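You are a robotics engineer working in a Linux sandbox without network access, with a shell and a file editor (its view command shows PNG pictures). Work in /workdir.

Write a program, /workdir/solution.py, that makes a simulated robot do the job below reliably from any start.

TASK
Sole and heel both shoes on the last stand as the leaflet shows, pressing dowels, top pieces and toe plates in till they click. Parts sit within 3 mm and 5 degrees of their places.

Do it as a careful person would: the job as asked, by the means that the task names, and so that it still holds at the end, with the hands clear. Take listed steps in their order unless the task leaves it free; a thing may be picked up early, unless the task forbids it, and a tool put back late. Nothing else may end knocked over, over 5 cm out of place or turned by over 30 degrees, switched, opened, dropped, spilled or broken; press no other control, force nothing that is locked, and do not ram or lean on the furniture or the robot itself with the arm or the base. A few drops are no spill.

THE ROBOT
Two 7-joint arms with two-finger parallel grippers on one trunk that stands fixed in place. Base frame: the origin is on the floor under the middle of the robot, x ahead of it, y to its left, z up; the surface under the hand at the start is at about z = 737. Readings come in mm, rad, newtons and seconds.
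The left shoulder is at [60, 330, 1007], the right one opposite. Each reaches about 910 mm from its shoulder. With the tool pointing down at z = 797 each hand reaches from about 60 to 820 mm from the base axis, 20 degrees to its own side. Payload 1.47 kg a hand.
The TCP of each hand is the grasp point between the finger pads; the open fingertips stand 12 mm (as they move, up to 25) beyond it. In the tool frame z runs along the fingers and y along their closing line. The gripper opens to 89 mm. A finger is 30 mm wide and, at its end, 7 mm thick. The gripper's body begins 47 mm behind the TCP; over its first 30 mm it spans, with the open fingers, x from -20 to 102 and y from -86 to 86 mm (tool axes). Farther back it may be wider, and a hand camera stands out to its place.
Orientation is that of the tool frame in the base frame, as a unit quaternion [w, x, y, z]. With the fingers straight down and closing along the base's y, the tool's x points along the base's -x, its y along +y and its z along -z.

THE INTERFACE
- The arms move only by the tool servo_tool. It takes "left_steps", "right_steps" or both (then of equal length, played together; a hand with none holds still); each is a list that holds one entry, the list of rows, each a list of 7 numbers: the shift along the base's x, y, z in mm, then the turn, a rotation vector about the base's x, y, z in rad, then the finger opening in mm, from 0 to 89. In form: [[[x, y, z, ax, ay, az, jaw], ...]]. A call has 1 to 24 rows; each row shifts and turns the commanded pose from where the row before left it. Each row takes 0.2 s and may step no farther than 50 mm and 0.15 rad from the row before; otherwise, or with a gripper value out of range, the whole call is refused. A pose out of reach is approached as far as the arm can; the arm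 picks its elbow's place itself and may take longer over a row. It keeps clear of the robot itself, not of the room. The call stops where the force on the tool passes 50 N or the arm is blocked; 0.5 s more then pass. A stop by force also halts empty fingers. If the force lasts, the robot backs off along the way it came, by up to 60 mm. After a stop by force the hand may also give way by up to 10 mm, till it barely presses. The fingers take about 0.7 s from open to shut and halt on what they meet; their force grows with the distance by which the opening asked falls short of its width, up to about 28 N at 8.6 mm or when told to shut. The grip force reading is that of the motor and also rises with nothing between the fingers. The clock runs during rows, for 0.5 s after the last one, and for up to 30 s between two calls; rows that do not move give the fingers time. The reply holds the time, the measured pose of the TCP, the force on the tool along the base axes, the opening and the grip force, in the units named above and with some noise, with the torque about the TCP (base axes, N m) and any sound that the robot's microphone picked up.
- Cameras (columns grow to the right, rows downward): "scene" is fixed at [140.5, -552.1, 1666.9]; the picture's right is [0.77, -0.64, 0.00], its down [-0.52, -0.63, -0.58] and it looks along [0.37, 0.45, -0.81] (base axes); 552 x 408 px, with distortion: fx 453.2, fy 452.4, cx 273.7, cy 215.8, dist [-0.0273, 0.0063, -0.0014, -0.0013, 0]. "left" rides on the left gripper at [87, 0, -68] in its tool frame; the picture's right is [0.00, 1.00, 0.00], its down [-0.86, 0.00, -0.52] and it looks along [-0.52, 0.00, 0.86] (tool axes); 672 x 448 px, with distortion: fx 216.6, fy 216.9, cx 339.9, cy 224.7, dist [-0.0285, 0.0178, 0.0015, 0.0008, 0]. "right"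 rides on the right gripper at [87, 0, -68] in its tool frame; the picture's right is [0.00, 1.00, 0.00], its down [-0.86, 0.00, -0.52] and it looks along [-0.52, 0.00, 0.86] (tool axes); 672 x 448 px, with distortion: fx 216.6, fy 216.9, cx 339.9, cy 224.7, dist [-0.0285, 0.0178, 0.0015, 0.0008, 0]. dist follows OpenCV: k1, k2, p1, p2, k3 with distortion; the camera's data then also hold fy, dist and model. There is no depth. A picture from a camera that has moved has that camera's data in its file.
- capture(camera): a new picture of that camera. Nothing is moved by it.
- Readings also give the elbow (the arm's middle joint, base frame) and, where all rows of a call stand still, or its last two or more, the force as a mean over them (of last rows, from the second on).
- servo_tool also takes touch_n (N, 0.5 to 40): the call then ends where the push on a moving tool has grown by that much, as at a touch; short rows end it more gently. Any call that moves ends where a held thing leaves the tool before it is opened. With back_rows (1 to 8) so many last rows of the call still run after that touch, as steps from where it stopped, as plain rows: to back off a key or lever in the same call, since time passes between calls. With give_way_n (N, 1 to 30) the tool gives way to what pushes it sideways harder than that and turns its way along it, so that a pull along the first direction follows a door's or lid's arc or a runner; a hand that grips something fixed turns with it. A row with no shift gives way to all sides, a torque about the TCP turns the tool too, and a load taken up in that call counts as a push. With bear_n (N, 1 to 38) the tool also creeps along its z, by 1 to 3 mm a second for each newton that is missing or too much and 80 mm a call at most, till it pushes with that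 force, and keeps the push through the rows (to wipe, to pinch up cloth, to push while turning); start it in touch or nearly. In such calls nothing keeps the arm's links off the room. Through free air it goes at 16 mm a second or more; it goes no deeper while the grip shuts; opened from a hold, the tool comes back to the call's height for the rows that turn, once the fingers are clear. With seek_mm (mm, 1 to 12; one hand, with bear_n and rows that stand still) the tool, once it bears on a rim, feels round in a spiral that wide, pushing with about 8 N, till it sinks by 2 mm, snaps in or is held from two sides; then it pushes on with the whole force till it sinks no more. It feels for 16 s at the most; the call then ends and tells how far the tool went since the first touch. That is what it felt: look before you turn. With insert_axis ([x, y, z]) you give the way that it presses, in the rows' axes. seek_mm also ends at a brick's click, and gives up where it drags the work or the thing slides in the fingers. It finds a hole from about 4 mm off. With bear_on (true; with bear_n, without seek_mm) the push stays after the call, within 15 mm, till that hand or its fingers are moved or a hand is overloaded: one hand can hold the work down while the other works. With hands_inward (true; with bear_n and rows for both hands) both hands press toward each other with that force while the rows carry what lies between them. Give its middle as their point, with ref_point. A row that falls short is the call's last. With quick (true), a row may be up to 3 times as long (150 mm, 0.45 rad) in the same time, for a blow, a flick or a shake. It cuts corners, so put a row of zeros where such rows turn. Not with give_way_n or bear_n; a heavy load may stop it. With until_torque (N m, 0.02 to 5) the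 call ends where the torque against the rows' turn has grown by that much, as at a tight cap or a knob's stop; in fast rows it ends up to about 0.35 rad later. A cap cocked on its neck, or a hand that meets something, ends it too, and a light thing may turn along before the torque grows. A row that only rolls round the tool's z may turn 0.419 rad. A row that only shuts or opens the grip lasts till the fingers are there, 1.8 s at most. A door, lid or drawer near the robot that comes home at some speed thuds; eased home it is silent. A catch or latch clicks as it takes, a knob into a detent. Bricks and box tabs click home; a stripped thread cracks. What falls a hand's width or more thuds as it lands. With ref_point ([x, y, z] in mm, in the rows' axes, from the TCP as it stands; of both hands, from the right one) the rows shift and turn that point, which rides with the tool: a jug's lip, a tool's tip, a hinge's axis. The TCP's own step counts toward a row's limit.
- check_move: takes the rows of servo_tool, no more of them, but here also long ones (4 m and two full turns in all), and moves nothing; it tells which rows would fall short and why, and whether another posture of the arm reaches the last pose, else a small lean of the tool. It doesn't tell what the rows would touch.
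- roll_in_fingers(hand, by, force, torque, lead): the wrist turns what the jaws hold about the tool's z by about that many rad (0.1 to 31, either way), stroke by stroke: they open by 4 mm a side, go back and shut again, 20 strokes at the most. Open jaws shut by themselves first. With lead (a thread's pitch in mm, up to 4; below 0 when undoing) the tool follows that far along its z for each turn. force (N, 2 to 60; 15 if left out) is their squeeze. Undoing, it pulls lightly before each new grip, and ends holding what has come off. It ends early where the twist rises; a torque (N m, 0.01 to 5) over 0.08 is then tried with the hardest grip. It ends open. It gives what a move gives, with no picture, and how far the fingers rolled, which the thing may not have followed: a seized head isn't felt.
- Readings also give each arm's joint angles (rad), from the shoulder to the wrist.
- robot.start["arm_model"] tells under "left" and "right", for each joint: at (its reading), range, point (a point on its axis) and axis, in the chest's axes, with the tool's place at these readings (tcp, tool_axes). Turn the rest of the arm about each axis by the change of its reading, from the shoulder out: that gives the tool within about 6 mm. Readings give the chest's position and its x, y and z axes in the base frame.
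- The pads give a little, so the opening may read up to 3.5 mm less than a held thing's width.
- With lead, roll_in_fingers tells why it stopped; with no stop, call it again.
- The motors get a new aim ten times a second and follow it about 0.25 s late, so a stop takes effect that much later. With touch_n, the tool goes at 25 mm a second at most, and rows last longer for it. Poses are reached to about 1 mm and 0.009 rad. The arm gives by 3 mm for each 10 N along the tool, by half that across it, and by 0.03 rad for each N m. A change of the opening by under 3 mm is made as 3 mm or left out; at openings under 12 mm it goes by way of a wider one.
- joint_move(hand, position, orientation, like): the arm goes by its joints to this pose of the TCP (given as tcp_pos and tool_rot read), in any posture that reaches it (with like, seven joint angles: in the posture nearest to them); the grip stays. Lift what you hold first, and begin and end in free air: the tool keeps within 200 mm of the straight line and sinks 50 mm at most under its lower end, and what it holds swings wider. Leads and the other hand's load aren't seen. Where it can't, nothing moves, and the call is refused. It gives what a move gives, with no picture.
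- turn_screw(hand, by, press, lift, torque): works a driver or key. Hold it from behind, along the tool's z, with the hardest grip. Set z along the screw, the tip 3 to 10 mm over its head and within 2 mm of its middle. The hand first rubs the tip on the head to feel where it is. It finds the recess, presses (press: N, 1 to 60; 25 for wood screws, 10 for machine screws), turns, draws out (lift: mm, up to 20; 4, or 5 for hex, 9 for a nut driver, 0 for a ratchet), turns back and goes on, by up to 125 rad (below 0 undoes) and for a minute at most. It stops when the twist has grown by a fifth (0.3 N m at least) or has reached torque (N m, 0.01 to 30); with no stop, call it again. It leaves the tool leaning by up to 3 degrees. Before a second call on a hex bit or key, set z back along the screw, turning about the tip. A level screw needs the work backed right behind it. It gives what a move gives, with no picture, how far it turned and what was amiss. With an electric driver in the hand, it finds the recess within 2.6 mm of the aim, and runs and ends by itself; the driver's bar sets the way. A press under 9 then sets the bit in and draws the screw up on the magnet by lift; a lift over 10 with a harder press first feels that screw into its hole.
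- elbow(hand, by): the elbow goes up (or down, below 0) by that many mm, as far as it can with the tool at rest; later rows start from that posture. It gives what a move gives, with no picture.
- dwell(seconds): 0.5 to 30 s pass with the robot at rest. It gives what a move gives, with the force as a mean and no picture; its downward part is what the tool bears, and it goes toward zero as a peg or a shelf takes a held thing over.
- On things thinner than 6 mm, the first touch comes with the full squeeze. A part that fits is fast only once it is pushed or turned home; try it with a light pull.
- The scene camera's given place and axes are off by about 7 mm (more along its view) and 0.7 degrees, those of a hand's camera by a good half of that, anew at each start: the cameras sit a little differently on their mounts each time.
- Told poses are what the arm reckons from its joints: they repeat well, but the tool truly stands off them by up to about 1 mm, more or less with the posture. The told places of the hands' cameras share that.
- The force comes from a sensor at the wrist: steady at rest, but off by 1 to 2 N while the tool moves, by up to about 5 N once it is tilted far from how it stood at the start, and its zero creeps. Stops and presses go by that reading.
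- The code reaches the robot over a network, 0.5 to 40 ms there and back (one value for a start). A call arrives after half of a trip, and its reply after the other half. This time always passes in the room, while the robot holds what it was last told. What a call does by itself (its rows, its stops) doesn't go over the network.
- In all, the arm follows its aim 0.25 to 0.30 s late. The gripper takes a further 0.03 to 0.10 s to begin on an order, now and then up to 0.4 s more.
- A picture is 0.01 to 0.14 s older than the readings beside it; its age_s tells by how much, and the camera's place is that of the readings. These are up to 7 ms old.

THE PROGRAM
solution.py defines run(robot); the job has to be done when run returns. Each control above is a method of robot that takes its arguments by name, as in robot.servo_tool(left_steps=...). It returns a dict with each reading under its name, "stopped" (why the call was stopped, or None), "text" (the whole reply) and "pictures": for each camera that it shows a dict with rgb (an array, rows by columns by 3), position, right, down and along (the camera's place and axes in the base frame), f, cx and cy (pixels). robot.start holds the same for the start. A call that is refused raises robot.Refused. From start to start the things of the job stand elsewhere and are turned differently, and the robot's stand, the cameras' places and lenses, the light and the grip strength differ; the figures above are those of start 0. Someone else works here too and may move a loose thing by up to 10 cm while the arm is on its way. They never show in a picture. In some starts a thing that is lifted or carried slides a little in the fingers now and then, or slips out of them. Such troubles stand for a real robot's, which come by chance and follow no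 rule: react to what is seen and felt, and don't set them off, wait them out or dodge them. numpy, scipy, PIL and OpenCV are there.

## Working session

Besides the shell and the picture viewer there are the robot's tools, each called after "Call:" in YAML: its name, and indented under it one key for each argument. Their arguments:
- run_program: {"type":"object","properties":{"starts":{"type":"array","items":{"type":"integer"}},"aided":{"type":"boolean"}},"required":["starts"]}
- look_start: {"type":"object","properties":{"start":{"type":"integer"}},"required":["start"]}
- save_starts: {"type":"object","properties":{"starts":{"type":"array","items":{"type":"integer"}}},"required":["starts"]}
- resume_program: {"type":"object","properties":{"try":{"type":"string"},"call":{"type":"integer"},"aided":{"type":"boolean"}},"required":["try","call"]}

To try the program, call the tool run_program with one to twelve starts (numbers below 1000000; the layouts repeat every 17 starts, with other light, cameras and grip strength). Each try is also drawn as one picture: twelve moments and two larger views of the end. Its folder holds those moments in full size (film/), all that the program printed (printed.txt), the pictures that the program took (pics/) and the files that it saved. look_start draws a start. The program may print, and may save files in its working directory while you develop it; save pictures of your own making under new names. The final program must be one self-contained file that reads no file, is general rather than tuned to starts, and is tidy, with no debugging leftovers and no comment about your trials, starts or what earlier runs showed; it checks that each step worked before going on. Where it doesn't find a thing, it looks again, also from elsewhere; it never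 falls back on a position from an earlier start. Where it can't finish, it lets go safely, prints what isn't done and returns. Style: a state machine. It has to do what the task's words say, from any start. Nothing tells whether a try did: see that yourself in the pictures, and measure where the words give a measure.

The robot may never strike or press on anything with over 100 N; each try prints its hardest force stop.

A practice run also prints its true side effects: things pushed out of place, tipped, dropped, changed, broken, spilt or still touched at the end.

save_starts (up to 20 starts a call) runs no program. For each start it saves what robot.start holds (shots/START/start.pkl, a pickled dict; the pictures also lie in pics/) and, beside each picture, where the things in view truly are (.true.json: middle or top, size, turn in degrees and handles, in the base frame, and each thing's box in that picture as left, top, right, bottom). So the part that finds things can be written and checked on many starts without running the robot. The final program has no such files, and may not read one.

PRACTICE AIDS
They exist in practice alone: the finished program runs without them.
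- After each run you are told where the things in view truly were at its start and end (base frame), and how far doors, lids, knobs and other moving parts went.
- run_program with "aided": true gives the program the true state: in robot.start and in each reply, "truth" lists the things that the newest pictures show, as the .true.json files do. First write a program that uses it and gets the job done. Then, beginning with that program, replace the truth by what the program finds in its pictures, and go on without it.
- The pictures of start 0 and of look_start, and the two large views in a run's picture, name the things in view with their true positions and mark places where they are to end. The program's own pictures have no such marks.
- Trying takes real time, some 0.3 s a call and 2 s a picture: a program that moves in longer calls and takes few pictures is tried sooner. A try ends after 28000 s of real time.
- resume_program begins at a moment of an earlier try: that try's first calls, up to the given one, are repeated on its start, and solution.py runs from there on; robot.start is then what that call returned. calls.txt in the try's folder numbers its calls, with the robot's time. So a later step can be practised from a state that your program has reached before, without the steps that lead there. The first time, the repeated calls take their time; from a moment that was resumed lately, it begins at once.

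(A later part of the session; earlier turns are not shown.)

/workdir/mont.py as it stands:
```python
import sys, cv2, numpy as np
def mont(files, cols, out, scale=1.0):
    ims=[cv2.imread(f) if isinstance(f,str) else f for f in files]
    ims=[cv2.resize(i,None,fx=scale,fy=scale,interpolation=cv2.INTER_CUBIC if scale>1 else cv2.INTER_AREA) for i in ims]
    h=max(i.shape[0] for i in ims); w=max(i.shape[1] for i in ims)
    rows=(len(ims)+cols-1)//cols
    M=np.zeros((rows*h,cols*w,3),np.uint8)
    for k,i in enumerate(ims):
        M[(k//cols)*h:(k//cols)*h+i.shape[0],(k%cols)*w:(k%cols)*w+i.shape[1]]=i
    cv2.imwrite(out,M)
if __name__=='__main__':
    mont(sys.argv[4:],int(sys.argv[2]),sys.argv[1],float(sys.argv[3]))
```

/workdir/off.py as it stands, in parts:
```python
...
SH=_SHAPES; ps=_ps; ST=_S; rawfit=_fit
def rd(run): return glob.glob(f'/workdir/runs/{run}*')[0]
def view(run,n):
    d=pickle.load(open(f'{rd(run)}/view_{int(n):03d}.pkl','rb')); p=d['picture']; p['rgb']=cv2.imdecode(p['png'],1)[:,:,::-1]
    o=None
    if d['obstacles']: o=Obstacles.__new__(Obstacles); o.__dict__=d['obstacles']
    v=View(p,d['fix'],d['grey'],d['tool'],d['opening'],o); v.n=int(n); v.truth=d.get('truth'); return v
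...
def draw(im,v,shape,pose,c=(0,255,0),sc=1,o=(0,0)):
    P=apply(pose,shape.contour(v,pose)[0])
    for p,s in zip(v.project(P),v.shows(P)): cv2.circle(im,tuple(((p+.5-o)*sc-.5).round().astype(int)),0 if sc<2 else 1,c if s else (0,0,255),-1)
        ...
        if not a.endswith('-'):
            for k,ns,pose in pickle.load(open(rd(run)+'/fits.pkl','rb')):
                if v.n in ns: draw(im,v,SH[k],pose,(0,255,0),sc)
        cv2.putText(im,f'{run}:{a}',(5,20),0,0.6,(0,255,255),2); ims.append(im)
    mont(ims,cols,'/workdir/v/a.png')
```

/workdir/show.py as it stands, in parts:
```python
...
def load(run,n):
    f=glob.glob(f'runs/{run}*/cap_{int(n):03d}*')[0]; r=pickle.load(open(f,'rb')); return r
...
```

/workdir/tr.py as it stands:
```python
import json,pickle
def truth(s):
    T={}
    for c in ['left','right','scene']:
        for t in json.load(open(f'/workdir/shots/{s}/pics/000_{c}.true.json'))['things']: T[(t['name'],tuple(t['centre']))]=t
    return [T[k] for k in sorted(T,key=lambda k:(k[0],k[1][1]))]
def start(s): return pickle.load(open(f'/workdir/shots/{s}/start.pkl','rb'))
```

Call:
run_program:
  starts: [1,2,3,5,6,8,10,16]

```text
start 1: the program ran to its end; ended at 64 s after 33 calls; force stops 0; side effects: none; picture: runs/009_start1/film.png
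truly, at the start (base frame, mm): steel shank middle [345.0, -327.0, 763.0], turned 2.0 degrees; cork filler middle [410.0, -261.0, 763.0], turned 2.0 degrees; leather sole middle [402.0, -75.0, 771.0], turned 2.0 degrees; dark heel lift middle [304.0, -178.0, 764.0], turned 2.0 degrees; pale heel lift middle [504.0, -172.0, 764.0], turned 2.0 degrees; dark heel lift middle [404.0, -175.0, 764.0], turned 2.0 degrees; steel shank middle [390.0, 509.0, 763.0], turned 4.0 degrees; cork filler middle [461.0, 451.0, 763.0], turned 4.0 degrees; leather sole middle [668.0, 162.0, 749.0], turned 52.0 degrees; dark heel lift middle [364.0, 357.0, 764.0], turned 4.0 degrees; pale heel lift middle [563.0, 371.0, 764.0], turned 4.0 degrees; dark heel lift middle [464.0, 364.0, 764.0], turned 4.0 degrees; heel dowel middle [437.0, -322.0, 772.0], turned 2.0 degrees; heel dowel middle [482.0, -320.0, 772.0], turned 2.0 degrees; rubber top piece middle [307.0, -266.0, 765.0], turned 2.0 degrees; toe plate middle [361.0, -417.0, 751.0], turned -152.0 degrees
truly, at the end (base frame, mm): steel shank middle [345.0, -327.0, 763.0], turned 2.0 degrees; cork filler middle [410.0, -261.0, 763.0], turned 2.0 degrees; leather sole middle [402.0, -75.0, 771.0], turned 2.0 degrees; dark heel lift middle [304.0, -178.0, 764.0], turned 2.0 degrees; pale heel lift middle [504.0, -172.0, 764.0], turned 2.0 degrees; dark heel lift middle [404.0, -175.0, 764.0], turned 2.0 degrees; steel shank middle [390.0, 509.0, 763.0], turned 4.0 degrees; cork filler middle [461.0, 451.0, 763.0], turned 4.0 degrees; leather sole middle [668.0, 162.0, 749.0], turned 52.0 degrees; dark heel lift middle [364.0, 357.0, 764.0], turned 4.0 degrees; pale heel lift middle [563.0, 371.0, 764.0], turned 4.0 degrees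; dark heel lift middle [464.0, 364.0, 764.0], turned 4.0 degrees; heel dowel middle [437.0, -322.0, 772.0], turned 2.0 degrees; heel dowel middle [482.0, -320.0, 772.0], turned 2.0 degrees; rubber top piece middle [307.0, -266.0, 765.0], turned 2.0 degrees; toe plate middle [361.0, -417.0, 751.0], turned -152.0 degrees
calls 33 pics 12 real 62

start 2: the program ran to its end; ended at 61 s after 33 calls; force stops 0; side effects: none; picture: runs/009_start2/film.png
truly, at the start (base frame, mm): steel shank middle [447.0, -523.0, 763.0], turned 8.0 degrees; cork filler middle [505.0, -451.0, 763.0], turned 8.0 degrees; leather sole middle [477.0, -266.0, 771.0], turned 8.0 degrees; dark heel lift middle [390.0, -379.0, 764.0], turned 8.0 degrees; pale heel lift middle [588.0, -351.0, 764.0], turned 8.0 degrees; dark heel lift middle [489.0, -365.0, 764.0], turned 8.0 degrees; steel shank middle [416.0, 408.0, 763.0], turned 10.0 degrees; cork filler middle [493.0, 358.0, 763.0], turned 10.0 degrees; leather sole middle [524.0, 174.0, 771.0], turned 10.0 degrees; dark heel lift middle [406.0, 254.0, 764.0], turned 10.0 degrees; pale heel lift middle [603.0, 289.0, 764.0], turned 10.0 degrees; dark heel lift middle [505.0, 272.0, 764.0], turned 10.0 degrees; heel dowel middle [538.0, -508.0, 772.0], turned 8.0 degrees; heel dowel middle [583.0, -502.0, 772.0], turned 8.0 degrees; rubber top piece middle [403.0, -466.0, 765.0], turned 8.0 degrees; toe plate middle [633.0, -524.0, 748.0], turned -65.0 degrees
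truly, at the end (base frame, mm): steel shank middle [447.0, -523.0, 763.0], turned 8.0 degrees; cork filler middle [505.0, -451.0, 763.0], turned 8.0 degrees; leather sole middle [477.0, -266.0, 771.0], turned 8.0 degrees; dark heel lift middle [390.0, -379.0, 764.0], turned 8.0 degrees; pale heel lift middle [588.0, -351.0, 764.0], turned 8.0 degrees; dark heel lift middle [489.0, -365.0, 764.0], turned 8.0 degrees; steel shank middle [416.0, 408.0, 763.0], turned 10.0 degrees; cork filler middle [493.0, 358.0, 763.0], turned 10.0 degrees; leather sole middle [524.0, 174.0, 771.0], turned 10.0 degrees; dark heel lift middle [406.0, 254.0, 764.0], turned 10.0 degrees; pale heel lift middle [603.0, 289.0, 764.0], turned 10.0 degrees; dark heel lift middle [505.0, 272.0, 764.0], turned 10.0 degrees; heel dowel middle [538.0, -508.0, 772.0], turned 8.0 degrees; heel dowel middle [583.0, -502.0, 772.0], turned 8.0 degrees; rubber top piece middle [403.0, -466.0, 765.0], turned 8.0 degrees; toe plate middle [633.0, -524.0, 748.0], turned -65.0 degrees
calls 33 pics 12 real 62

start 3: the program ran to its end; ended at 62 s after 33 calls; force stops 0; side effects: none; picture: runs/009_start3/film.png
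truly, at the start (base frame, mm): steel shank middle [497.0, -411.0, 768.0], turned 8.0 degrees; cork filler middle [555.0, -340.0, 768.0], turned 8.0 degrees; leather sole middle [527.0, -155.0, 776.0], turned 8.0 degrees; dark heel lift middle [441.0, -268.0, 769.0], turned 8.0 degrees; pale heel lift middle [639.0, -240.0, 769.0], turned 8.0 degrees; dark heel lift middle [540.0, -254.0, 769.0], turned 8.0 degrees; steel shank middle [419.0, 462.0, 768.0], turned 20.0 degrees; cork filler middle [504.0, 426.0, 768.0], turned 20.0 degrees; leather sole middle [567.0, 250.0, 776.0], turned 20.0 degrees; dark heel lift middle [437.0, 309.0, 769.0], turned 20.0 degrees; pale heel lift middle [625.0, 378.0, 769.0], turned 20.0 degrees; dark heel lift middle [531.0, 343.0, 769.0], turned 20.0 degrees; heel dowel middle [589.0, -397.0, 777.0], turned 8.0 degrees; heel dowel middle [633.0, -390.0, 777.0], turned 8.0 degrees; rubber top piece middle [453.0, -355.0, 770.0], turned 8.0 degrees; toe plate middle [444.0, -495.0, 756.0], turned 111.0 degrees
truly, at the end (base frame, mm): steel shank middle [497.0, -411.0, 768.0], turned 8.0 degrees; cork filler middle [555.0, -340.0, 768.0], turned 8.0 degrees; leather sole middle [527.0, -155.0, 776.0], turned 8.0 degrees; dark heel lift middle [441.0, -268.0, 769.0], turned 8.0 degrees; pale heel lift middle [639.0, -240.0, 769.0], turned 8.0 degrees; dark heel lift middle [540.0, -254.0, 769.0], turned 8.0 degrees; steel shank middle [419.0, 462.0, 768.0], turned 20.0 degrees; cork filler middle [504.0, 426.0, 768.0], turned 20.0 degrees; leather sole middle [567.0, 250.0, 776.0], turned 20.0 degrees; dark heel lift middle [437.0, 309.0, 769.0], turned 20.0 degrees; pale heel lift middle [625.0, 378.0, 769.0], turned 20.0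 degrees; dark heel lift middle [531.0, 343.0, 769.0], turned 20.0 degrees; heel dowel middle [589.0, -397.0, 777.0], turned 8.0 degrees; heel dowel middle [633.0, -390.0, 777.0], turned 8.0 degrees; rubber top piece middle [453.0, -355.0, 770.0], turned 8.0 degrees; toe plate middle [444.0, -495.0, 756.0], turned 111.0 degrees
calls 33 pics 12 real 61

start 5: the program ran to its end; ended at 62 s after 34 calls; force stops 0; side effects: none; picture: runs/009_start5/film.png
truly, at the start (base frame, mm): steel shank middle [484.0, -445.0, 751.0], turned 5.0 degrees; cork filler middle [545.0, -377.0, 751.0], turned 5.0 degrees; leather sole middle [527.0, -190.0, 759.0], turned 5.0 degrees; dark heel lift middle [435.0, -299.0, 752.0], turned 5.0 degrees; pale heel lift middle [634.0, -281.0, 752.0], turned 5.0 degrees; dark heel lift middle [534.0, -290.0, 752.0], turned 5.0 degrees; steel shank middle [564.0, 448.0, 751.0], turned -10.0 degrees; cork filler middle [619.0, 374.0, 751.0], turned -10.0 degrees; leather sole middle [749.0, 155.0, 752.0], turned -179.0 degrees; dark heel lift middle [502.0, 307.0, 752.0], turned -10.0 degrees; pale heel lift middle [699.0, 271.0, 752.0], turned -10.0 degrees; dark heel lift middle [600.0, 289.0, 752.0], turned -10.0 degrees; heel dowel middle [576.0, -435.0, 760.0], turned 5.0 degrees; heel dowel middle [621.0, -431.0, 760.0], turned 5.0 degrees; rubber top piece middle [442.0, -387.0, 754.0], turned 5.0 degrees; toe plate middle [543.0, -504.0, 739.0], turned 148.0 degrees
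truly, at the end (base frame, mm): steel shank middle [484.0, -445.0, 751.0], turned 5.0 degrees; cork filler middle [545.0, -377.0, 751.0], turned 5.0 degrees; leather sole middle [527.0, -190.0, 759.0], turned 5.0 degrees; dark heel lift middle [435.0, -299.0, 752.0], turned 5.0 degrees; pale heel lift middle [634.0, -281.0, 752.0], turned 5.0 degrees; dark heel lift middle [534.0, -290.0, 752.0], turned 5.0 degrees; steel shank middle [564.0, 448.0, 751.0], turned -10.0 degrees; cork filler middle [619.0, 374.0, 751.0], turned -10.0 degrees; leather sole middle [749.0, 155.0, 752.0], turned -179.0 degrees; dark heel lift middle [502.0, 307.0, 752.0], turned -10.0 degrees; pale heel lift middle [699.0, 271.0, 752.0], turned -10.0 degrees; dark heel lift middle [600.0, 289.0, 752.0], turned -10.0 degrees; heel dowel middle [576.0, -435.0, 760.0], turned 5.0 degrees; heel dowel middle [621.0, -431.0, 760.0], turned 5.0 degrees; rubber top piece middle [442.0, -387.0, 754.0], turned 5.0 degrees; toe plate middle [543.0, -504.0, 739.0], turned 148.0 degrees
calls 34 pics 12 real 59

start 6: the program ran to its end; ended at 67 s after 35 calls; force stops 0; side effects: none; picture: runs/009_start6/film.png
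truly, at the start (base frame, mm): steel shank middle [598.0, -314.0, 758.0], turned 1.0 degrees; cork filler middle [664.0, -249.0, 758.0], turned 1.0 degrees; leather sole middle [657.0, -62.0, 766.0], turned 1.0 degrees; dark heel lift middle [558.0, -165.0, 759.0], turned 1.0 degrees; pale heel lift middle [758.0, -160.0, 759.0], turned 1.0 degrees; dark heel lift middle [658.0, -162.0, 759.0], turned 1.0 degrees; steel shank middle [531.0, 532.0, 758.0], turned 9.0 degrees; cork filler middle [608.0, 481.0, 758.0], turned 9.0 degrees; leather sole middle [636.0, 296.0, 766.0], turned 9.0 degrees; dark heel lift middle [520.0, 379.0, 759.0], turned 9.0 degrees; pale heel lift middle [717.0, 411.0, 759.0], turned 9.0 degrees; dark heel lift middle [619.0, 395.0, 759.0], turned 9.0 degrees; heel dowel middle [690.0, -310.0, 767.0], turned 1.0 degrees; heel dowel middle [735.0, -309.0, 767.0], turned 1.0 degrees; rubber top piece middle [560.0, -253.0, 760.0], turned 1.0 degrees; toe plate middle [818.0, 100.0, 746.0], turned 81.0 degrees
truly, at the end (base frame, mm): steel shank middle [598.0, -314.0, 758.0], turned 1.0 degrees; cork filler middle [664.0, -249.0, 758.0], turned 1.0 degrees; leather sole middle [657.0, -62.0, 766.0], turned 1.0 degrees; dark heel lift middle [558.0, -165.0, 759.0], turned 1.0 degrees; pale heel lift middle [758.0, -160.0, 759.0], turned 1.0 degrees; dark heel lift middle [658.0, -162.0, 759.0], turned 1.0 degrees; steel shank middle [531.0, 532.0, 758.0], turned 9.0 degrees; cork filler middle [608.0, 481.0, 758.0], turned 9.0 degrees; leather sole middle [636.0, 296.0, 766.0], turned 9.0 degrees; dark heel lift middle [520.0, 379.0, 759.0], turned 9.0 degrees; pale heel lift middle [717.0, 411.0, 759.0], turned 9.0 degrees; dark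 heel lift middle [619.0, 395.0, 759.0], turned 9.0 degrees; heel dowel middle [690.0, -310.0, 767.0], turned 1.0 degrees; heel dowel middle [735.0, -309.0, 767.0], turned 1.0 degrees; rubber top piece middle [560.0, -253.0, 760.0], turned 1.0 degrees; toe plate middle [818.0, 100.0, 746.0], turned 81.0 degrees
calls 35 pics 12 real 63

start 8: the program ran to its end; ended at 63 s after 34 calls; force stops 0; side effects: none; picture: runs/009_start8/film.png
truly, at the start (base frame, mm): steel shank middle [563.0, -386.0, 759.0], turned -2.0 degrees; cork filler middle [633.0, -326.0, 759.0], turned -2.0 degrees; leather sole middle [637.0, -139.0, 767.0], turned -2.0 degrees; dark heel lift middle [533.0, -235.0, 760.0], turned -2.0 degrees; pale heel lift middle [732.0, -242.0, 760.0], turned -2.0 degrees; dark heel lift middle [632.0, -239.0, 760.0], turned -2.0 degrees; steel shank middle [473.0, 486.0, 759.0], turned 15.0 degrees; cork filler middle [555.0, 443.0, 759.0], turned 15.0 degrees; leather sole middle [792.0, 203.0, 745.0], turned 77.0 degrees; dark heel lift middle [478.0, 332.0, 760.0], turned 15.0 degrees; pale heel lift middle [671.0, 384.0, 760.0], turned 15.0 degrees; dark heel lift middle [574.0, 358.0, 760.0], turned 15.0 degrees; heel dowel middle [656.0, -388.0, 768.0], turned -2.0 degrees; heel dowel middle [701.0, -389.0, 768.0], turned -2.0 degrees; rubber top piece middle [529.0, -323.0, 762.0], turned -2.0 degrees; toe plate middle [769.0, -348.0, 756.0], turned -140.0 degrees
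truly, at the end (base frame, mm): steel shank middle [563.0, -386.0, 759.0], turned -2.0 degrees; cork filler middle [633.0, -326.0, 759.0], turned -2.0 degrees; leather sole middle [637.0, -139.0, 767.0], turned -2.0 degrees; dark heel lift middle [533.0, -235.0, 760.0], turned -2.0 degrees; pale heel lift middle [732.0, -242.0, 760.0], turned -2.0 degrees; dark heel lift middle [632.0, -239.0, 760.0], turned -2.0 degrees; steel shank middle [473.0, 486.0, 759.0], turned 15.0 degrees; cork filler middle [555.0, 443.0, 759.0], turned 15.0 degrees; leather sole middle [792.0, 203.0, 745.0], turned 77.0 degrees; dark heel lift middle [478.0, 332.0, 760.0], turned 15.0 degrees; pale heel lift middle [671.0, 384.0, 760.0], turned 15.0 degrees; dark heel lift middle [574.0, 358.0, 760.0], turned 15.0 degrees; heel dowel middle [656.0, -388.0, 768.0], turned -2.0 degrees; heel dowel middle [701.0, -389.0, 768.0], turned -2.0 degrees; rubber top piece middle [529.0, -323.0, 762.0], turned -2.0 degrees; toe plate middle [769.0, -348.0, 756.0], turned -140.0 degrees
calls 34 pics 12 real 61

start 10: the program ran to its end; ended at 67 s after 36 calls; force stops 0; side effects: none; picture: runs/009_start10/film.png
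truly, at the start (base frame, mm): steel shank middle [585.0, -346.0, 768.0], turned 6.0 degrees; cork filler middle [646.0, -276.0, 768.0], turned 6.0 degrees; leather sole middle [625.0, -90.0, 776.0], turned 6.0 degrees; dark heel lift middle [534.0, -200.0, 769.0], turned 6.0 degrees; pale heel lift middle [733.0, -180.0, 769.0], turned 6.0 degrees; dark heel lift middle [634.0, -190.0, 769.0], turned 6.0 degrees; steel shank middle [531.0, 525.0, 768.0], turned 14.0 degrees; cork filler middle [612.0, 480.0, 768.0], turned 14.0 degrees; leather sole middle [656.0, 298.0, 776.0], turned 14.0 degrees; dark heel lift middle [533.0, 371.0, 769.0], turned 14.0 degrees; pale heel lift middle [727.0, 420.0, 769.0], turned 14.0 degrees; dark heel lift middle [630.0, 395.0, 769.0], turned 14.0 degrees; heel dowel middle [677.0, -335.0, 777.0], turned 6.0 degrees; heel dowel middle [722.0, -330.0, 777.0], turned 6.0 degrees; rubber top piece middle [543.0, -288.0, 771.0], turned 6.0 degrees; toe plate middle [633.0, -398.0, 756.0], turned -17.0 degrees
truly, at the end (base frame, mm): steel shank middle [585.0, -346.0, 768.0], turned 6.0 degrees; cork filler middle [646.0, -276.0, 768.0], turned 6.0 degrees; leather sole middle [625.0, -90.0, 776.0], turned 6.0 degrees; dark heel lift middle [534.0, -200.0, 769.0], turned 6.0 degrees; pale heel lift middle [733.0, -180.0, 769.0], turned 6.0 degrees; dark heel lift middle [634.0, -190.0, 769.0], turned 6.0 degrees; steel shank middle [531.0, 525.0, 768.0], turned 14.0 degrees; cork filler middle [612.0, 480.0, 768.0], turned 14.0 degrees; leather sole middle [656.0, 298.0, 776.0], turned 14.0 degrees; dark heel lift middle [533.0, 371.0, 769.0], turned 14.0 degrees; pale heel lift middle [727.0, 420.0, 769.0], turned 14.0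 degrees; dark heel lift middle [630.0, 395.0, 769.0], turned 14.0 degrees; heel dowel middle [677.0, -335.0, 777.0], turned 6.0 degrees; heel dowel middle [722.0, -330.0, 777.0], turned 6.0 degrees; rubber top piece middle [543.0, -288.0, 771.0], turned 6.0 degrees; toe plate middle [633.0, -398.0, 756.0], turned -17.0 degrees
calls 36 pics 12 real 62

start 16: the program ran to its end; ended at 61 s after 33 calls; force stops 0; side effects: none; picture: runs/009_start16/film.png
truly, at the start (base frame, mm): steel shank middle [377.0, -506.0, 760.0], turned -1.0 degrees; cork filler middle [446.0, -445.0, 760.0], turned -1.0 degrees; leather sole middle [448.0, -258.0, 769.0], turned -1.0 degrees; dark heel lift middle [345.0, -356.0, 762.0], turned -1.0 degrees; pale heel lift middle [545.0, -361.0, 762.0], turned -1.0 degrees; dark heel lift middle [445.0, -358.0, 762.0], turned -1.0 degrees; steel shank middle [484.0, 384.0, 760.0], turned -12.0 degrees; cork filler middle [537.0, 309.0, 760.0], turned -12.0 degrees; leather sole middle [628.0, -34.0, 746.0], turned -16.0 degrees; dark heel lift middle [419.0, 245.0, 762.0], turned -12.0 degrees; pale heel lift middle [615.0, 205.0, 762.0], turned -12.0 degrees; dark heel lift middle [517.0, 225.0, 762.0], turned -12.0 degrees; heel dowel middle [470.0, -507.0, 770.0], turned -1.0 degrees; heel dowel middle [515.0, -508.0, 770.0], turned -1.0 degrees; rubber top piece middle [343.0, -444.0, 763.0], turned -1.0 degrees; toe plate middle [329.0, -582.0, 749.0], turned -113.0 degrees
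truly, at the end (base frame, mm): steel shank middle [377.0, -506.0, 760.0], turned -1.0 degrees; cork filler middle [446.0, -445.0, 760.0], turned -1.0 degrees; leather sole middle [448.0, -258.0, 769.0], turned -1.0 degrees; dark heel lift middle [345.0, -356.0, 762.0], turned -1.0 degrees; pale heel lift middle [545.0, -361.0, 762.0], turned -1.0 degrees; dark heel lift middle [445.0, -358.0, 762.0], turned -1.0 degrees; steel shank middle [484.0, 384.0, 760.0], turned -12.0 degrees; cork filler middle [537.0, 309.0, 760.0], turned -12.0 degrees; leather sole middle [628.0, -34.0, 746.0], turned -16.0 degrees; dark heel lift middle [419.0, 245.0, 762.0], turned -12.0 degrees; pale heel lift middle [615.0, 205.0, 762.0], turned -12.0 degrees; dark heel lift middle [517.0, 225.0, 762.0], turned -12.0 degrees; heel dowel middle [470.0, -507.0, 770.0], turned -1.0 degrees; heel dowel middle [515.0, -508.0, 770.0], turned -1.0 degrees; rubber top piece middle [343.0, -444.0, 763.0], turned -1.0 degrees; toe plate middle [329.0, -582.0, 749.0], turned -113.0 degrees
calls 33 pics 12 real 59
```

```bash
cd /workdir && grep -A2 "== align" runs/007*/log.txt | grep "fit" | cut -c1-150; awk '/== find \[18\]/,0' runs/007*/log.txt | cut -c1-260; cat > z.py <<'EOF'
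# z.py scale x0 y0 x1 y1 cols run:n ...   zoomed crops; suffix m = show mask, - = no overlay
from off import *
sc=float(sys.argv[1]); x0,y0,x1,y1,cols=map(int,sys.argv[2:7]); ims=[]
for a in sys.argv[7:]:
    if ':' in a: run,a=a.split(':')
    v=view(run,a.rstrip('-m')); im=v.rgb[y0:y1,x0:x1,::-1]
    im=cv2.resize((255*(im/255)**0.7).astype(np.uint8),None,fx=sc,fy=sc,interpolation=cv2.INTER_CUBIC)
    if 'm' in a:
        m=cv2.resize(v.clear[y0:y1,x0:x1],None,fx=sc,fy=sc)>0.5
        cv2.drawContours(im,cv2.findContours(np.uint8(m),cv2.RETR_LIST,cv2.CHAIN_APPROX_NONE)[0],-1,(255,255,0),1)
    if '-' not in a:
        for k,ns,pose in pickle.load(open(rd(run)+'/fits.pkl','rb')):
            if v.n in ns: draw(im,v,SH[k],pose,(0,255,0),sc,(x0,y0))
    cv2.putText(im,f'{run}:{a}',(5,20),0,0.6,(0,255,255),2); ims.append(im)
mont(ims,cols,'v/a.png')
EOF
python3 z.py 2.5 240 150 440 400 3 007:27m 27- 15m 76m 76- 77-
```

```text
  fit shank v[15] q0.90 s0.44 [474.41 -24.11 886.01] yaw -3.7 tilt 12.4 d [-0.84  0.28 -0.22] [-0.1  -0.95 -0.23]
  fit shank v[19] q0.82 s0.44 [483.96  94.01 887.32] yaw -4.6 tilt 10.5 d [-1.   -0.24 -0.19] [-0.26  0.85 -0.67]
  fit dowel v[27] q0.25 s0.28 [395.36 -17.51 895.85] yaw -124.2 tilt 1.4 d [ 1.76  1.74 -0.13] [ 1.19 -0.88  0.  ]
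  fit dowel v[31] q0.30 s0.58 [400.19  96.17 896.75] yaw 146.1 tilt 1.0 d [-0.91 -3.86 -0.1 ] [-0.48 -0.86  0.05]
  fit sole v[35] q0.93 s0.42 [545.85  78.47 898.1 ] yaw 88.5 tilt 6.3 d [-0.37  0.07 -0.01] [0.12 0.13 0.62]
  fit sole v[39] q0.97 s0.59 [394.05 -18.79 910.22] yaw -4.0 tilt 1.2 d [0.17 0.18 0.03] [ 1.09  0.07 -0.2 ]
  fit dark lift v[43] q0.84 s0.73 [ 337.77 -233.86  769.44] yaw -3.1 tilt 0.4 d [-0.21 -0.34 -0.  ] [-0.14  0.22  0.21]
  fit dark lift v[47] q0.88 s0.74 [400.86 101.33 911.78] yaw -3.7 tilt 0.2 d [-0.29 -0.02 -0.3 ] [-0.05 -0.06  0.27]
  fit pale lift v[51] q0.94 s0.73 [401.81 100.8  910.68] yaw -3.4 tilt 0.6 d [ 0.31  0.33 -0.13] [ 0.06 -0.05  0.44]
  fit pale lift v[55] q0.97 s0.73 [392.71 -19.23 909.55] yaw -4.0 tilt 0.3 d [-0.18 -0.05 -0.47] [ 0.53  0.01 -0.07]
  fit dark lift v[59] q0.86 s0.73 [392.46 -18.95 909.64] yaw -4.2 tilt 0.2 d [-0.49 -0.22 -0.78] [-0.2  -0.21 -0.03]
  fit dark lift v[63] q0.92 s0.75 [402.38  99.83 910.9 ] yaw -4.0 tilt 0.1 d [ 0.46 -0.44 -0.31] [-0.29  0.   -0.12]
  fit top piece v[67] q0.83 s0.66 [401.95 100.02 913.75] yaw -6.2 tilt 1.2 d [ 0.13 -0.21 -0.81] [-0.47 -1.13 -1.85]
  fit top piece v[71] q0.92 s0.67 [393.43 -19.41 911.96] yaw -3.5 tilt 0.2 d [-0.07 -0.21 -0.22] [-0.08 -0.07  0.37]
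  fit toe plate v[76] q0.89 s0.45 [609.25  89.41 912.99] yaw -4.4 tilt 0.8 d [-0.45  0.07  0.04] [ 0.64 -0.31 -0.63]
== find [18] toe plate right call 333 real 703
== plan [18] toe plate right call 333 real 703
  plan 0.1s right cost 36 Grip(at=(-5, 0, 0), yaw=90, pitch=0, width=39.5, bite=6.0, cost=5) pick [ 620.92 -426.87  765.83] yaw -29.3 tilt 155.2 put [596.17 -37.45 911.98] yaw -3.9 tilt 156.0
== approach [18] toe plate right call 333 real 703
   #334 t530 r 23 [ 196.37 -380.32  -90.53] j52  -> [595.6, -407.9, 845.3] F [-0.7, -0.4, -0.1] o 52.0 g 0.0 q567 [27. 92.  3.]  
   view 73 right
  fit toe plate v[73] q0.92 s1.00 [ 608.75 -422.39  747.96] yaw -35.1 tilt 50.3 d [ 0.17 -0.6   0.59] [-0.12  1.9  -1.93]
   #336 t532 r 3 [ 34.39 -23.01 -61.43] j52  -> [637.6, -430.8, 834.3] F [-6.5, -1.4, 7.2] o 52.0 g 0.1 q567 [28. 83.  5.] stopped in row 3 (right hand): the force on the tool passed its limit  {'stops so far': '1, the hardest at 74 N', 'stopped in row 3 (righ
>>> Setback: stopped in row 3 (right hand): the force on the tool passed its limit at 74 N (the readings are from after the stop); the commanded pose is now the measured one
== recover [18] toe plate right call 336 real 708
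   #337 t534 r 5 [0. 0. 0.] j65  -> [635.2, -430.8, 835.2] F [-6.4, -1.3, 6.2] o 65.3 g 0.1 q567 [28. 84.  5.]  {'stops so far': '1, the hardest at 74 N'}
== next_step [18] toe plate right call 337 real 709
== find [19] toe plate left call 337 real 709
== plan [19] toe plate left call 337 real 709
  plan 0.1s left cost 5 Grip(at=(1, 0, 0), yaw=0, pitch=0, width=20.7, bite=6.0, cost=0) pick [600.59 500.09 771.78] yaw -54.3 tilt 178.0 put [611.27  90.01 910.33] yaw -94.0 tilt 180.0
   #338 t536 r 10 [-265.1   100.8   190.05] j65  -> [369.5, -327.3, 1021.4] F [0.2, -0.6, -0.1] o 65.3 g 0.0 q567 [-18.  80.  18.]  {'stops so far': '1, the hardest at 74 N'}
   #339 t538 r elbow   {'hand': 'right', 'by': 16.69496100957872} -> [369.7, -326.7, 1022.0] F [0.1, -0.4, 0.2] o 65.3 g 0.0 q567 [-10.  78.  10.]  {'stops so far': '1, the hardest at 74 N'}
== approach [19] toe plate left call 339 real 712
   #340 t540 l 10 [ 197.91  218.68 -191.9 ] j34  -> [567.9, 549.1, 832.1] F [-0.2, 0.5, -0.5] o 34.1 g 0.1 q567 [ -6.  51. -74.]  {'stops so far': '1, the hardest at 74 N'}
   view 74 left
  fit toe plate v[74] q0.95 s1.00 [599.41 497.64 753.82] yaw 31.3 tilt 2.5 d [ 0.35 -1.98  1.27] [-1.27  0.22 -4.38]
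   #342 t541 l 3 [ 33.93 -50.2  -39.08] j34  -> [601.3, 498.8, 794.3] F [-0.2, 0.1, -0.1] o 34.1 g 0.1 q567 [ -7.  49. -72.]  {'stops so far': '1, the hardest at 74 N'}
   view 75 left
  fit toe plate v[74, 75] q0.97 s1.00 [599.25 497.56 753.69] yaw 31.5 tilt 1.3 d [-0.13 -0.07 -0.11] [ 0.48 -1.07  0.21]
== grasp [19] toe plate left call 343 real 716
   #344 t543 l 4 [ -0.69  -0.46 -16.36] j34 {'touch_n': 6} -> [601.1, 498.4, 777.2] F [-0.4, 0.1, 0.1] o 34.1 g 0.0 q567 [ -7.  45. -71.]  {'stops so far': '1, the hardest at 74 N'}
   #345 t544 l 1 [-0.56 -0.1  -2.76] j34 {'touch_n': 6} -> [599.8, 498.5, 775.5] F [-0.5, 0.4, -0.4] o 34.1 g 0.2 q567 [ -8.  45. -71.]  {'stops so far': '1, the hardest at 74 N'}
   #346 t544 l 1 [ 0.71 -0.22 -2.55] j34 {'touch_n': 6} -> [600.8, 497.8, 772.2] F [-0.5, 0.3, -0.3] o 34.1 g 0.0 q567 [ -7.  44. -71.]  {'stops so far': '1, the hardest at 74 N'}
   #347 t546 l 5 [0. 0. 0.] j11  -> [600.7, 497.7, 772.3] F [-0.5, 0.0, -0.1] o 21.2 g 24.3 q567 [ -7.  44. -71.]  {'stops so far': '1, the hardest at 74 N'}
   #348 t547 l 3 [ 0.  0. 22.] j11  -> [600.9, 498.5, 794.7] F [-0.5, 0.5, -0.6] o 21.2 g 23.9 q567 [ -7.  47. -72.]  {'stops so far': '1, the hardest at 74 N'}
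== carry [19] toe plate left call 348 real 721
   #349 t552 l 19 [  10.34 -409.06  136.88] j11  -> [610.7, 88.7, 931.5] F [-0.3, 0.6, -0.3] o 20.8 g 24.3 q567 [-15.  67. -61.]  {'stops so far': '1, the hardest at 74 N'}
== align [19] toe plate left call 349 real 725
   view 76 left
  fit toe plate v[76] q0.89 s0.45 [609.25  89.41 912.99] yaw -4.4 tilt 0.8 d [-0.45  0.07  0.04] [ 0.64 -0.31 -0.63]
  fit sole v[76] q0.89 s0.62 [401.44  98.91 866.27] yaw -3.5 tilt 0.0 d [ 0.01 -0.67  0.31] [-0.01 -0.05  0.52]
== insert [19] toe plate left call 350 real 726
   #351 t552 l 2 [ 1.13  1.23 -7.55] j11  -> [612.2, 90.2, 923.3] F [0.1, 0.8, 0.0] o 20.8 g 24.0 q567 [-14.  67. -61.]  {'stops so far': '1, the hardest at 74 N'}
   #352 t553 l 1 [-0.37 -0.27 -2.35] j11  -> [611.2, 89.6, 921.3] F [-0.2, 0.6, -0.7] o 20.8 g 24.4 q567 [-14.  65. -61.]  {'stops so far': '1, the hardest at 74 N'}
   #353 t554 l 1 [ 0.63  0.33 -2.35] j11  -> [612.4, 90.4, 918.2] F [-0.5, 0.7, -0.6] o 20.8 g 24.2 q567 [-14.  65. -61.]  {'stops so far': '1, the hardest at 74 N'}
   #354 t556 l 6 [-0.57 -0.47 -5.25] j11 {'touch_n': 8} -> [611.5, 89.2, 913.5] F [-0.5, 0.3, -0.7] o 20.8 g 24.3 q567 [-15.  65. -60.]  {'stops so far': '1, the hardest at 74 N'}
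   #355 t558 l 6 [  0.33   0.73 -11.55] j11 {'touch_n': 8} -> [611.6, 89.3, 906.9] F [-0.8, 0.4, 0.0] o 20.8 g 24.8 q567 [-15.  64. -61.] stopped in row 6 (left hand): the force on the tool changed by as much {'stops so far': '1, the hardest at 74 N', 'stopped
>>> short 2.95403544080159
== release [19] toe plate left call 355 real 738
   #356 t560 l 5 [0. 0. 0.] j34  -> [611.6, 89.6, 906.9] F [-0.8, 0.4, -0.4] o 33.5 g 0.0 q567 [-15.  64. -61.]  {'stops so far': '1, the hardest at 74 N'}
   #357 t561 l 4 [ 0.  0. 28.] j34  -> [611.4, 90.0, 934.4] F [-0.4, 0.3, -0.7] o 33.5 g 0.1 q567 [-14.  67. -61.]  {'stops so far': '1, the hardest at 74 N'}
== press [19] toe plate left call 357 real 742
   #358 t562 l 5 [-0.08  0.7  -4.39] j0  -> [611.7, 90.0, 930.4] F [-0.5, 0.3, -0.3] o 0.0 g 23.1 q567 [-14.  67. -61.]  {'stops so far': '1, the hardest at 74 N'}
   #359 t565 l 13 [ -0.38   0.7  -25.39] j0 {'touch_n': 3} -> [611.6, 91.3, 911.2] F [-0.5, 0.8, 0.1] o 0.0 g 21.5 q567 [-14.  64. -61.] stopped in row 12 (left hand): the force on the tool changed by as muc {'stops so far': '1, the hardest at 74 N', 'stopped 
>>> before 1.1949242906447353
   #360 t569 l 15 [ -0.28  -0.6  -19.19] j0 {'touch_n': 40} -> [611.8, 90.8, 910.7] F [-11.5, 6.5, 27.4] o 0.0 g 21.9 q567 [-15.  63. -61.]  {'stops so far': '1, the hardest at 74 N'}
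>>> after 0.6949242906447353
   #361 t570 l 2 [-0.48 -0.1  44.31] j0  -> [610.9, 91.8, 935.9] F [-0.3, 0.7, -0.2] o 0.0 g 22.4 q567 [-13.  68. -62.]  {'stops so far': '1, the hardest at 74 N'}
   #362 t572 l 5 [0. 0. 0.] j70  -> [610.8, 91.7, 936.0] F [-0.4, 0.8, -0.4] o 69.9 g 0.0 q567 [-13.  68. -62.]  {'stops so far': '1, the hardest at 74 N'}
== verify [19] toe plate left call 362 real 752
   view 77 left
  fit toe plate v[77] q0.94 s1.00 [610.08  90.14 886.11] yaw -2.1 tilt 2.0 d [-0.22 -0.15  0.67] [1.96 0.07 1.39]
  fit sole v[77] q0.89 s0.59 [401.31 100.77 866.02] yaw -4.1 tilt 0.1 d [-0.2  -0.   -0.03] [-0.05  0.   -0.15]
>>> verify toe plate left 0.94 [0.01 0.44 1.1 ] [2.   0.01 2.07]
== next_step [19] toe plate left call 363 real 752
== finish [20] [] call 363 real 752
   #364 t576 l 19 [-240.7   238.3    89.25] j70  -> [370.0, 329.4, 1025.7] F [-0.3, 0.5, -0.5] o 69.9 g 0.2 q567 [ 9. 77. -9.]  {'stops so far': '1, the hardest at 74 N'}
>>> calls 364 pics 77 real 755
```

View /workdir/v/a.png

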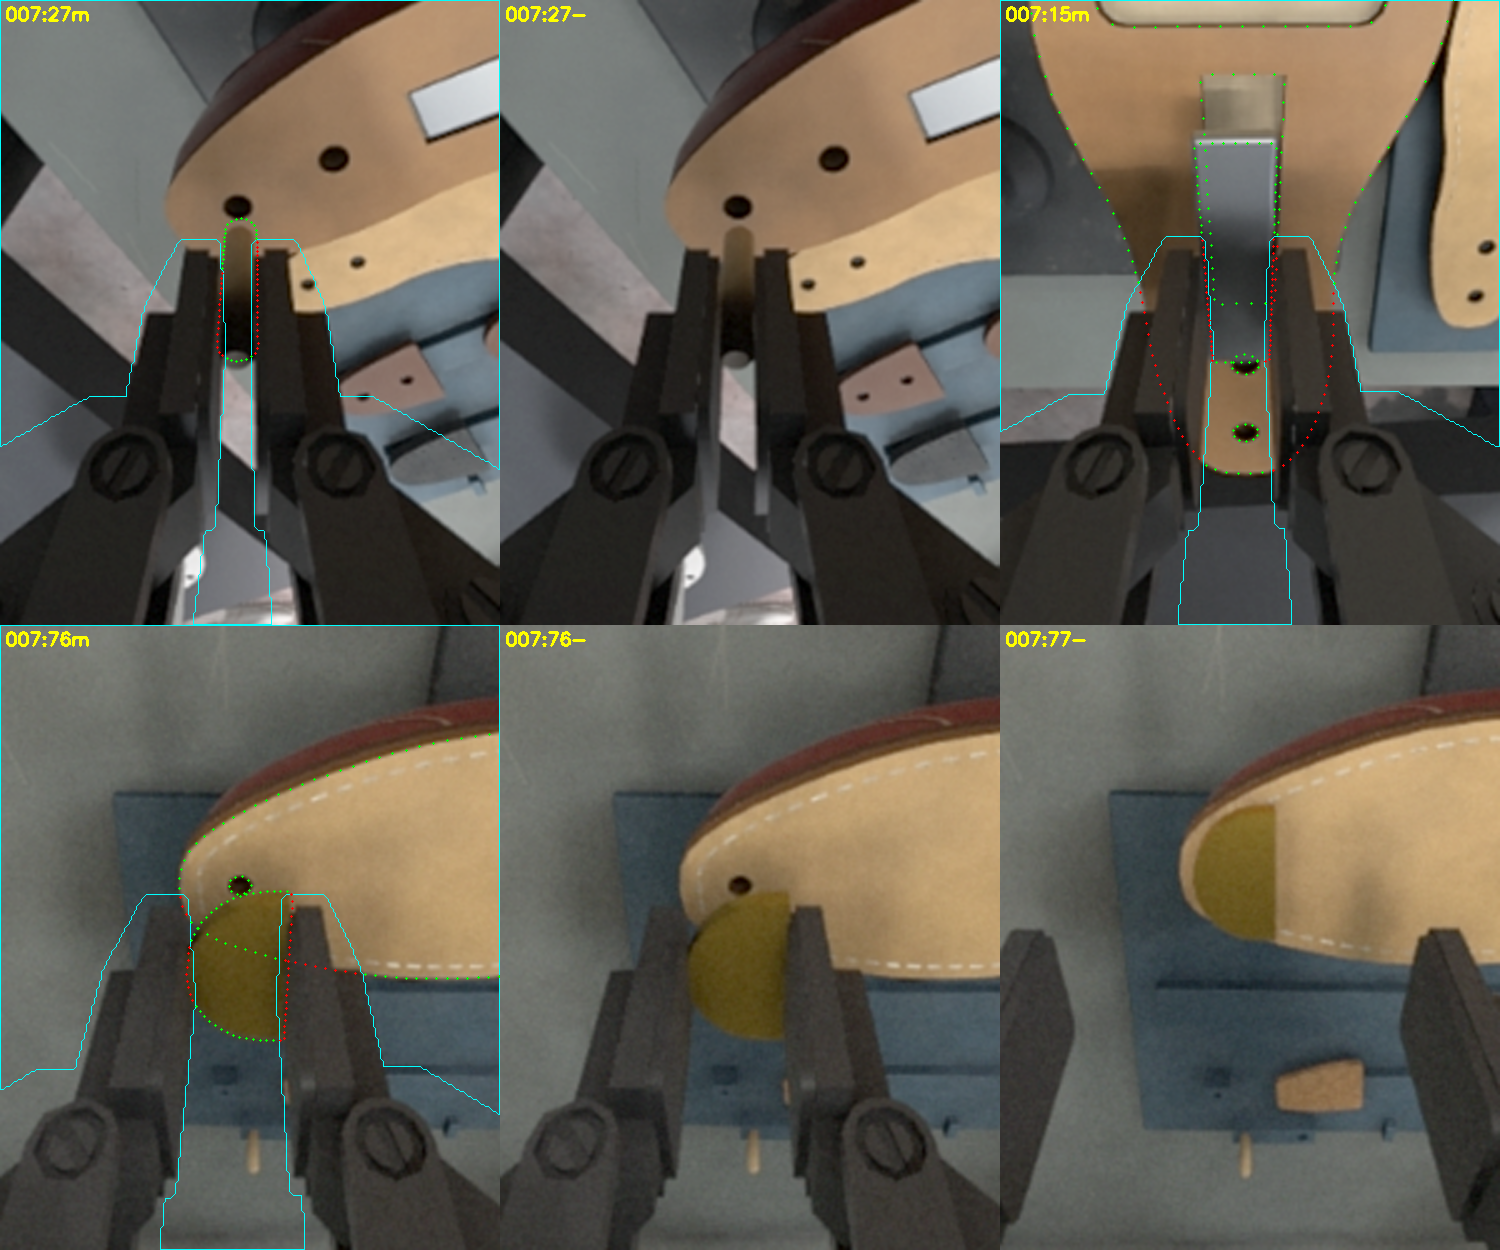

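```bash
cd /workdir && grep -o "'[a-z ]*': " runs/007*/log.txt | sort | uniq -c; grep -i "sound\|click\|heard" runs/007*/log.txt | sed 's/q567.*{/ {/' | cut -c1-330; for d in runs/009*; do echo $d; grep "calibrate 4" $d/log.txt | awk '{printf "%s ", $0}' | sed 's/calibrate 4//g; s/tilt 0.0//g; s/\[[^]]*\] \[[^]]*\] \[/[/g' ; echo; grep "locate" $d/log.txt | awk '{n=gsub(/yaw/,"yaw"); printf "%s:%d ", $2, n}'; echo; done; python3 off.py 4 0.6 009_start1:5 6 11 12 009_start2:5 6 11 12 009_start6:5 6 11 12 009_start16:5 6 11 12
```

```text
      3 'by': 
      3 'hand': 
      2 'heard': 
     25 'stops so far': 
      1 'the left tool went since the first touch': 
      1 'the right tool went since the first touch': 
   #119 t182 l 5 [0. 0. 0.] j21  -> [403.1, 100.2, 925.5] F [0.2, -0.4, -0.5] o 20.8 g 0.1  {'heard': 'thud'}
   #304 t466 l 15 [ -0.66   0.02 -19.37] j0 {'touch_n': 40} -> [416.8, 98.2, 917.7] F [-1.4, 1.5, 2.9] o 0.0 g 21.7  {'heard': 'snap', 'stopped in row 15 (left hand)': "the force on the tool changed by as much as was asked; the commanded pose now lies on the row's line, as far along as the tool got"}
runs/009_start1
   [316.45  81.65 867.73] yaw 2.8  None    [316.55  81.78 866.35] yaw 2.8  866.3314418839047    [316.79  81.94 867.71] yaw 3.1  None    [316.78  81.95 867.83] yaw 3.1  867.8314418839047 
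shank:1 cork:1 dowel:3 sole:1 dark:2 pale:1 top:1 toe:1 shank:1 cork:1 dowel:2 sole:1 dark:2 pale:1 top:1 toe:1 
runs/009_start10
   [527.19  80.87 874.11] yaw 4.8  None    [527.29  80.99 872.85] yaw 4.8  872.8314418839047    [527.16  79.97 873.48] yaw 5.0  None    [527.22  79.91 872.65] yaw 5.0  872.6314418839048 
shank:0 cork:1 dowel:2 sole:1 dark:2 pale:1 top:1 toe:1 shank:1 cork:1 dowel:1 sole:1 dark:2 pale:0 top:1 toe:0 
runs/009_start16
   [345.93 -81.5  865.02] yaw -0.7  None    [345.97 -81.46 864.54] yaw -0.7  864.5314418839048    [346.06 -81.33 865.98] yaw -0.8  None    [346.13 -81.42 864.95] yaw -0.8  864.9314418839048 
shank:1 cork:1 dowel:2 sole:1 dark:2 pale:1 top:1 toe:0 shank:1 cork:1 dowel:2 sole:1 dark:2 pale:1 top:1 toe:1 
runs/009_start2
   [398.22 -46.29 867.01] yaw 1.7  None    [398.21 -46.3  867.13] yaw 1.7  867.1314418839048    [397.69 -46.29 867.62] yaw 1.7  None    [397.76 -46.36 866.75] yaw 1.7  866.7314418839047 
shank:1 cork:1 dowel:2 sole:1 dark:2 pale:1 top:1 toe:1 shank:1 cork:1 dowel:2 sole:1 dark:2 pale:1 top:1 toe:0 
runs/009_start3
   [401.81  11.97 873.02] yaw 6.5  None    [401.91  12.12 871.36] yaw 6.5  871.3314418839047    [401.85  13.14 872.9 ] yaw 6.7  None    [401.95  13.06 871.75] yaw 6.7  871.7314418839047 
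shank:1 cork:1 dowel:2 sole:1 dark:2 pale:1 top:1 toe:1 shank:1 cork:1 dowel:2 sole:1 dark:2 pale:1 top:1 toe:0 
runs/009_start5
   [455.74 -18.55 855.71] yaw -0.2  None    [455.73 -18.55 855.73] yaw -0.2  855.7314418839047    [455.2  -17.8  855.67] yaw -0.2  None    [455.22 -17.82 855.44] yaw -0.2  855.4314418839048 
shank:1 cork:1 dowel:2 sole:1 dark:2 pale:1 top:1 toe:1 shank:1 cork:1 dowel:3 sole:1 dark:2 pale:1 top:1 toe:0 
runs/009_start6
   [544.56 105.55 863.28] yaw 5.3  None    [544.64 105.67 861.95] yaw 5.3  861.9314418839048    [543.72 105.42 862.87] yaw 5.6  None    [543.75 105.38 862.44] yaw 5.6  862.4314418839048 
shank:1 cork:1 dowel:2 sole:1 dark:2 pale:1 top:1 toe:1 shank:1 cork:1 dowel:1 sole:1 dark:2 pale:1 top:1 toe:0 
runs/009_start8
   [505.86  68.63 863.26] yaw 5.4  None    [505.84  68.6  863.63] yaw 5.4  863.6314418839048    [506.14  68.36 863.65] yaw 5.4  None    [506.13  68.36 863.73] yaw 5.4  863.7314418839047 
shank:1 cork:1 dowel:2 sole:1 dark:2 pale:1 top:1 toe:0 shank:1 cork:1 dowel:1 sole:1 dark:2 pale:1 top:1 toe:1 
```

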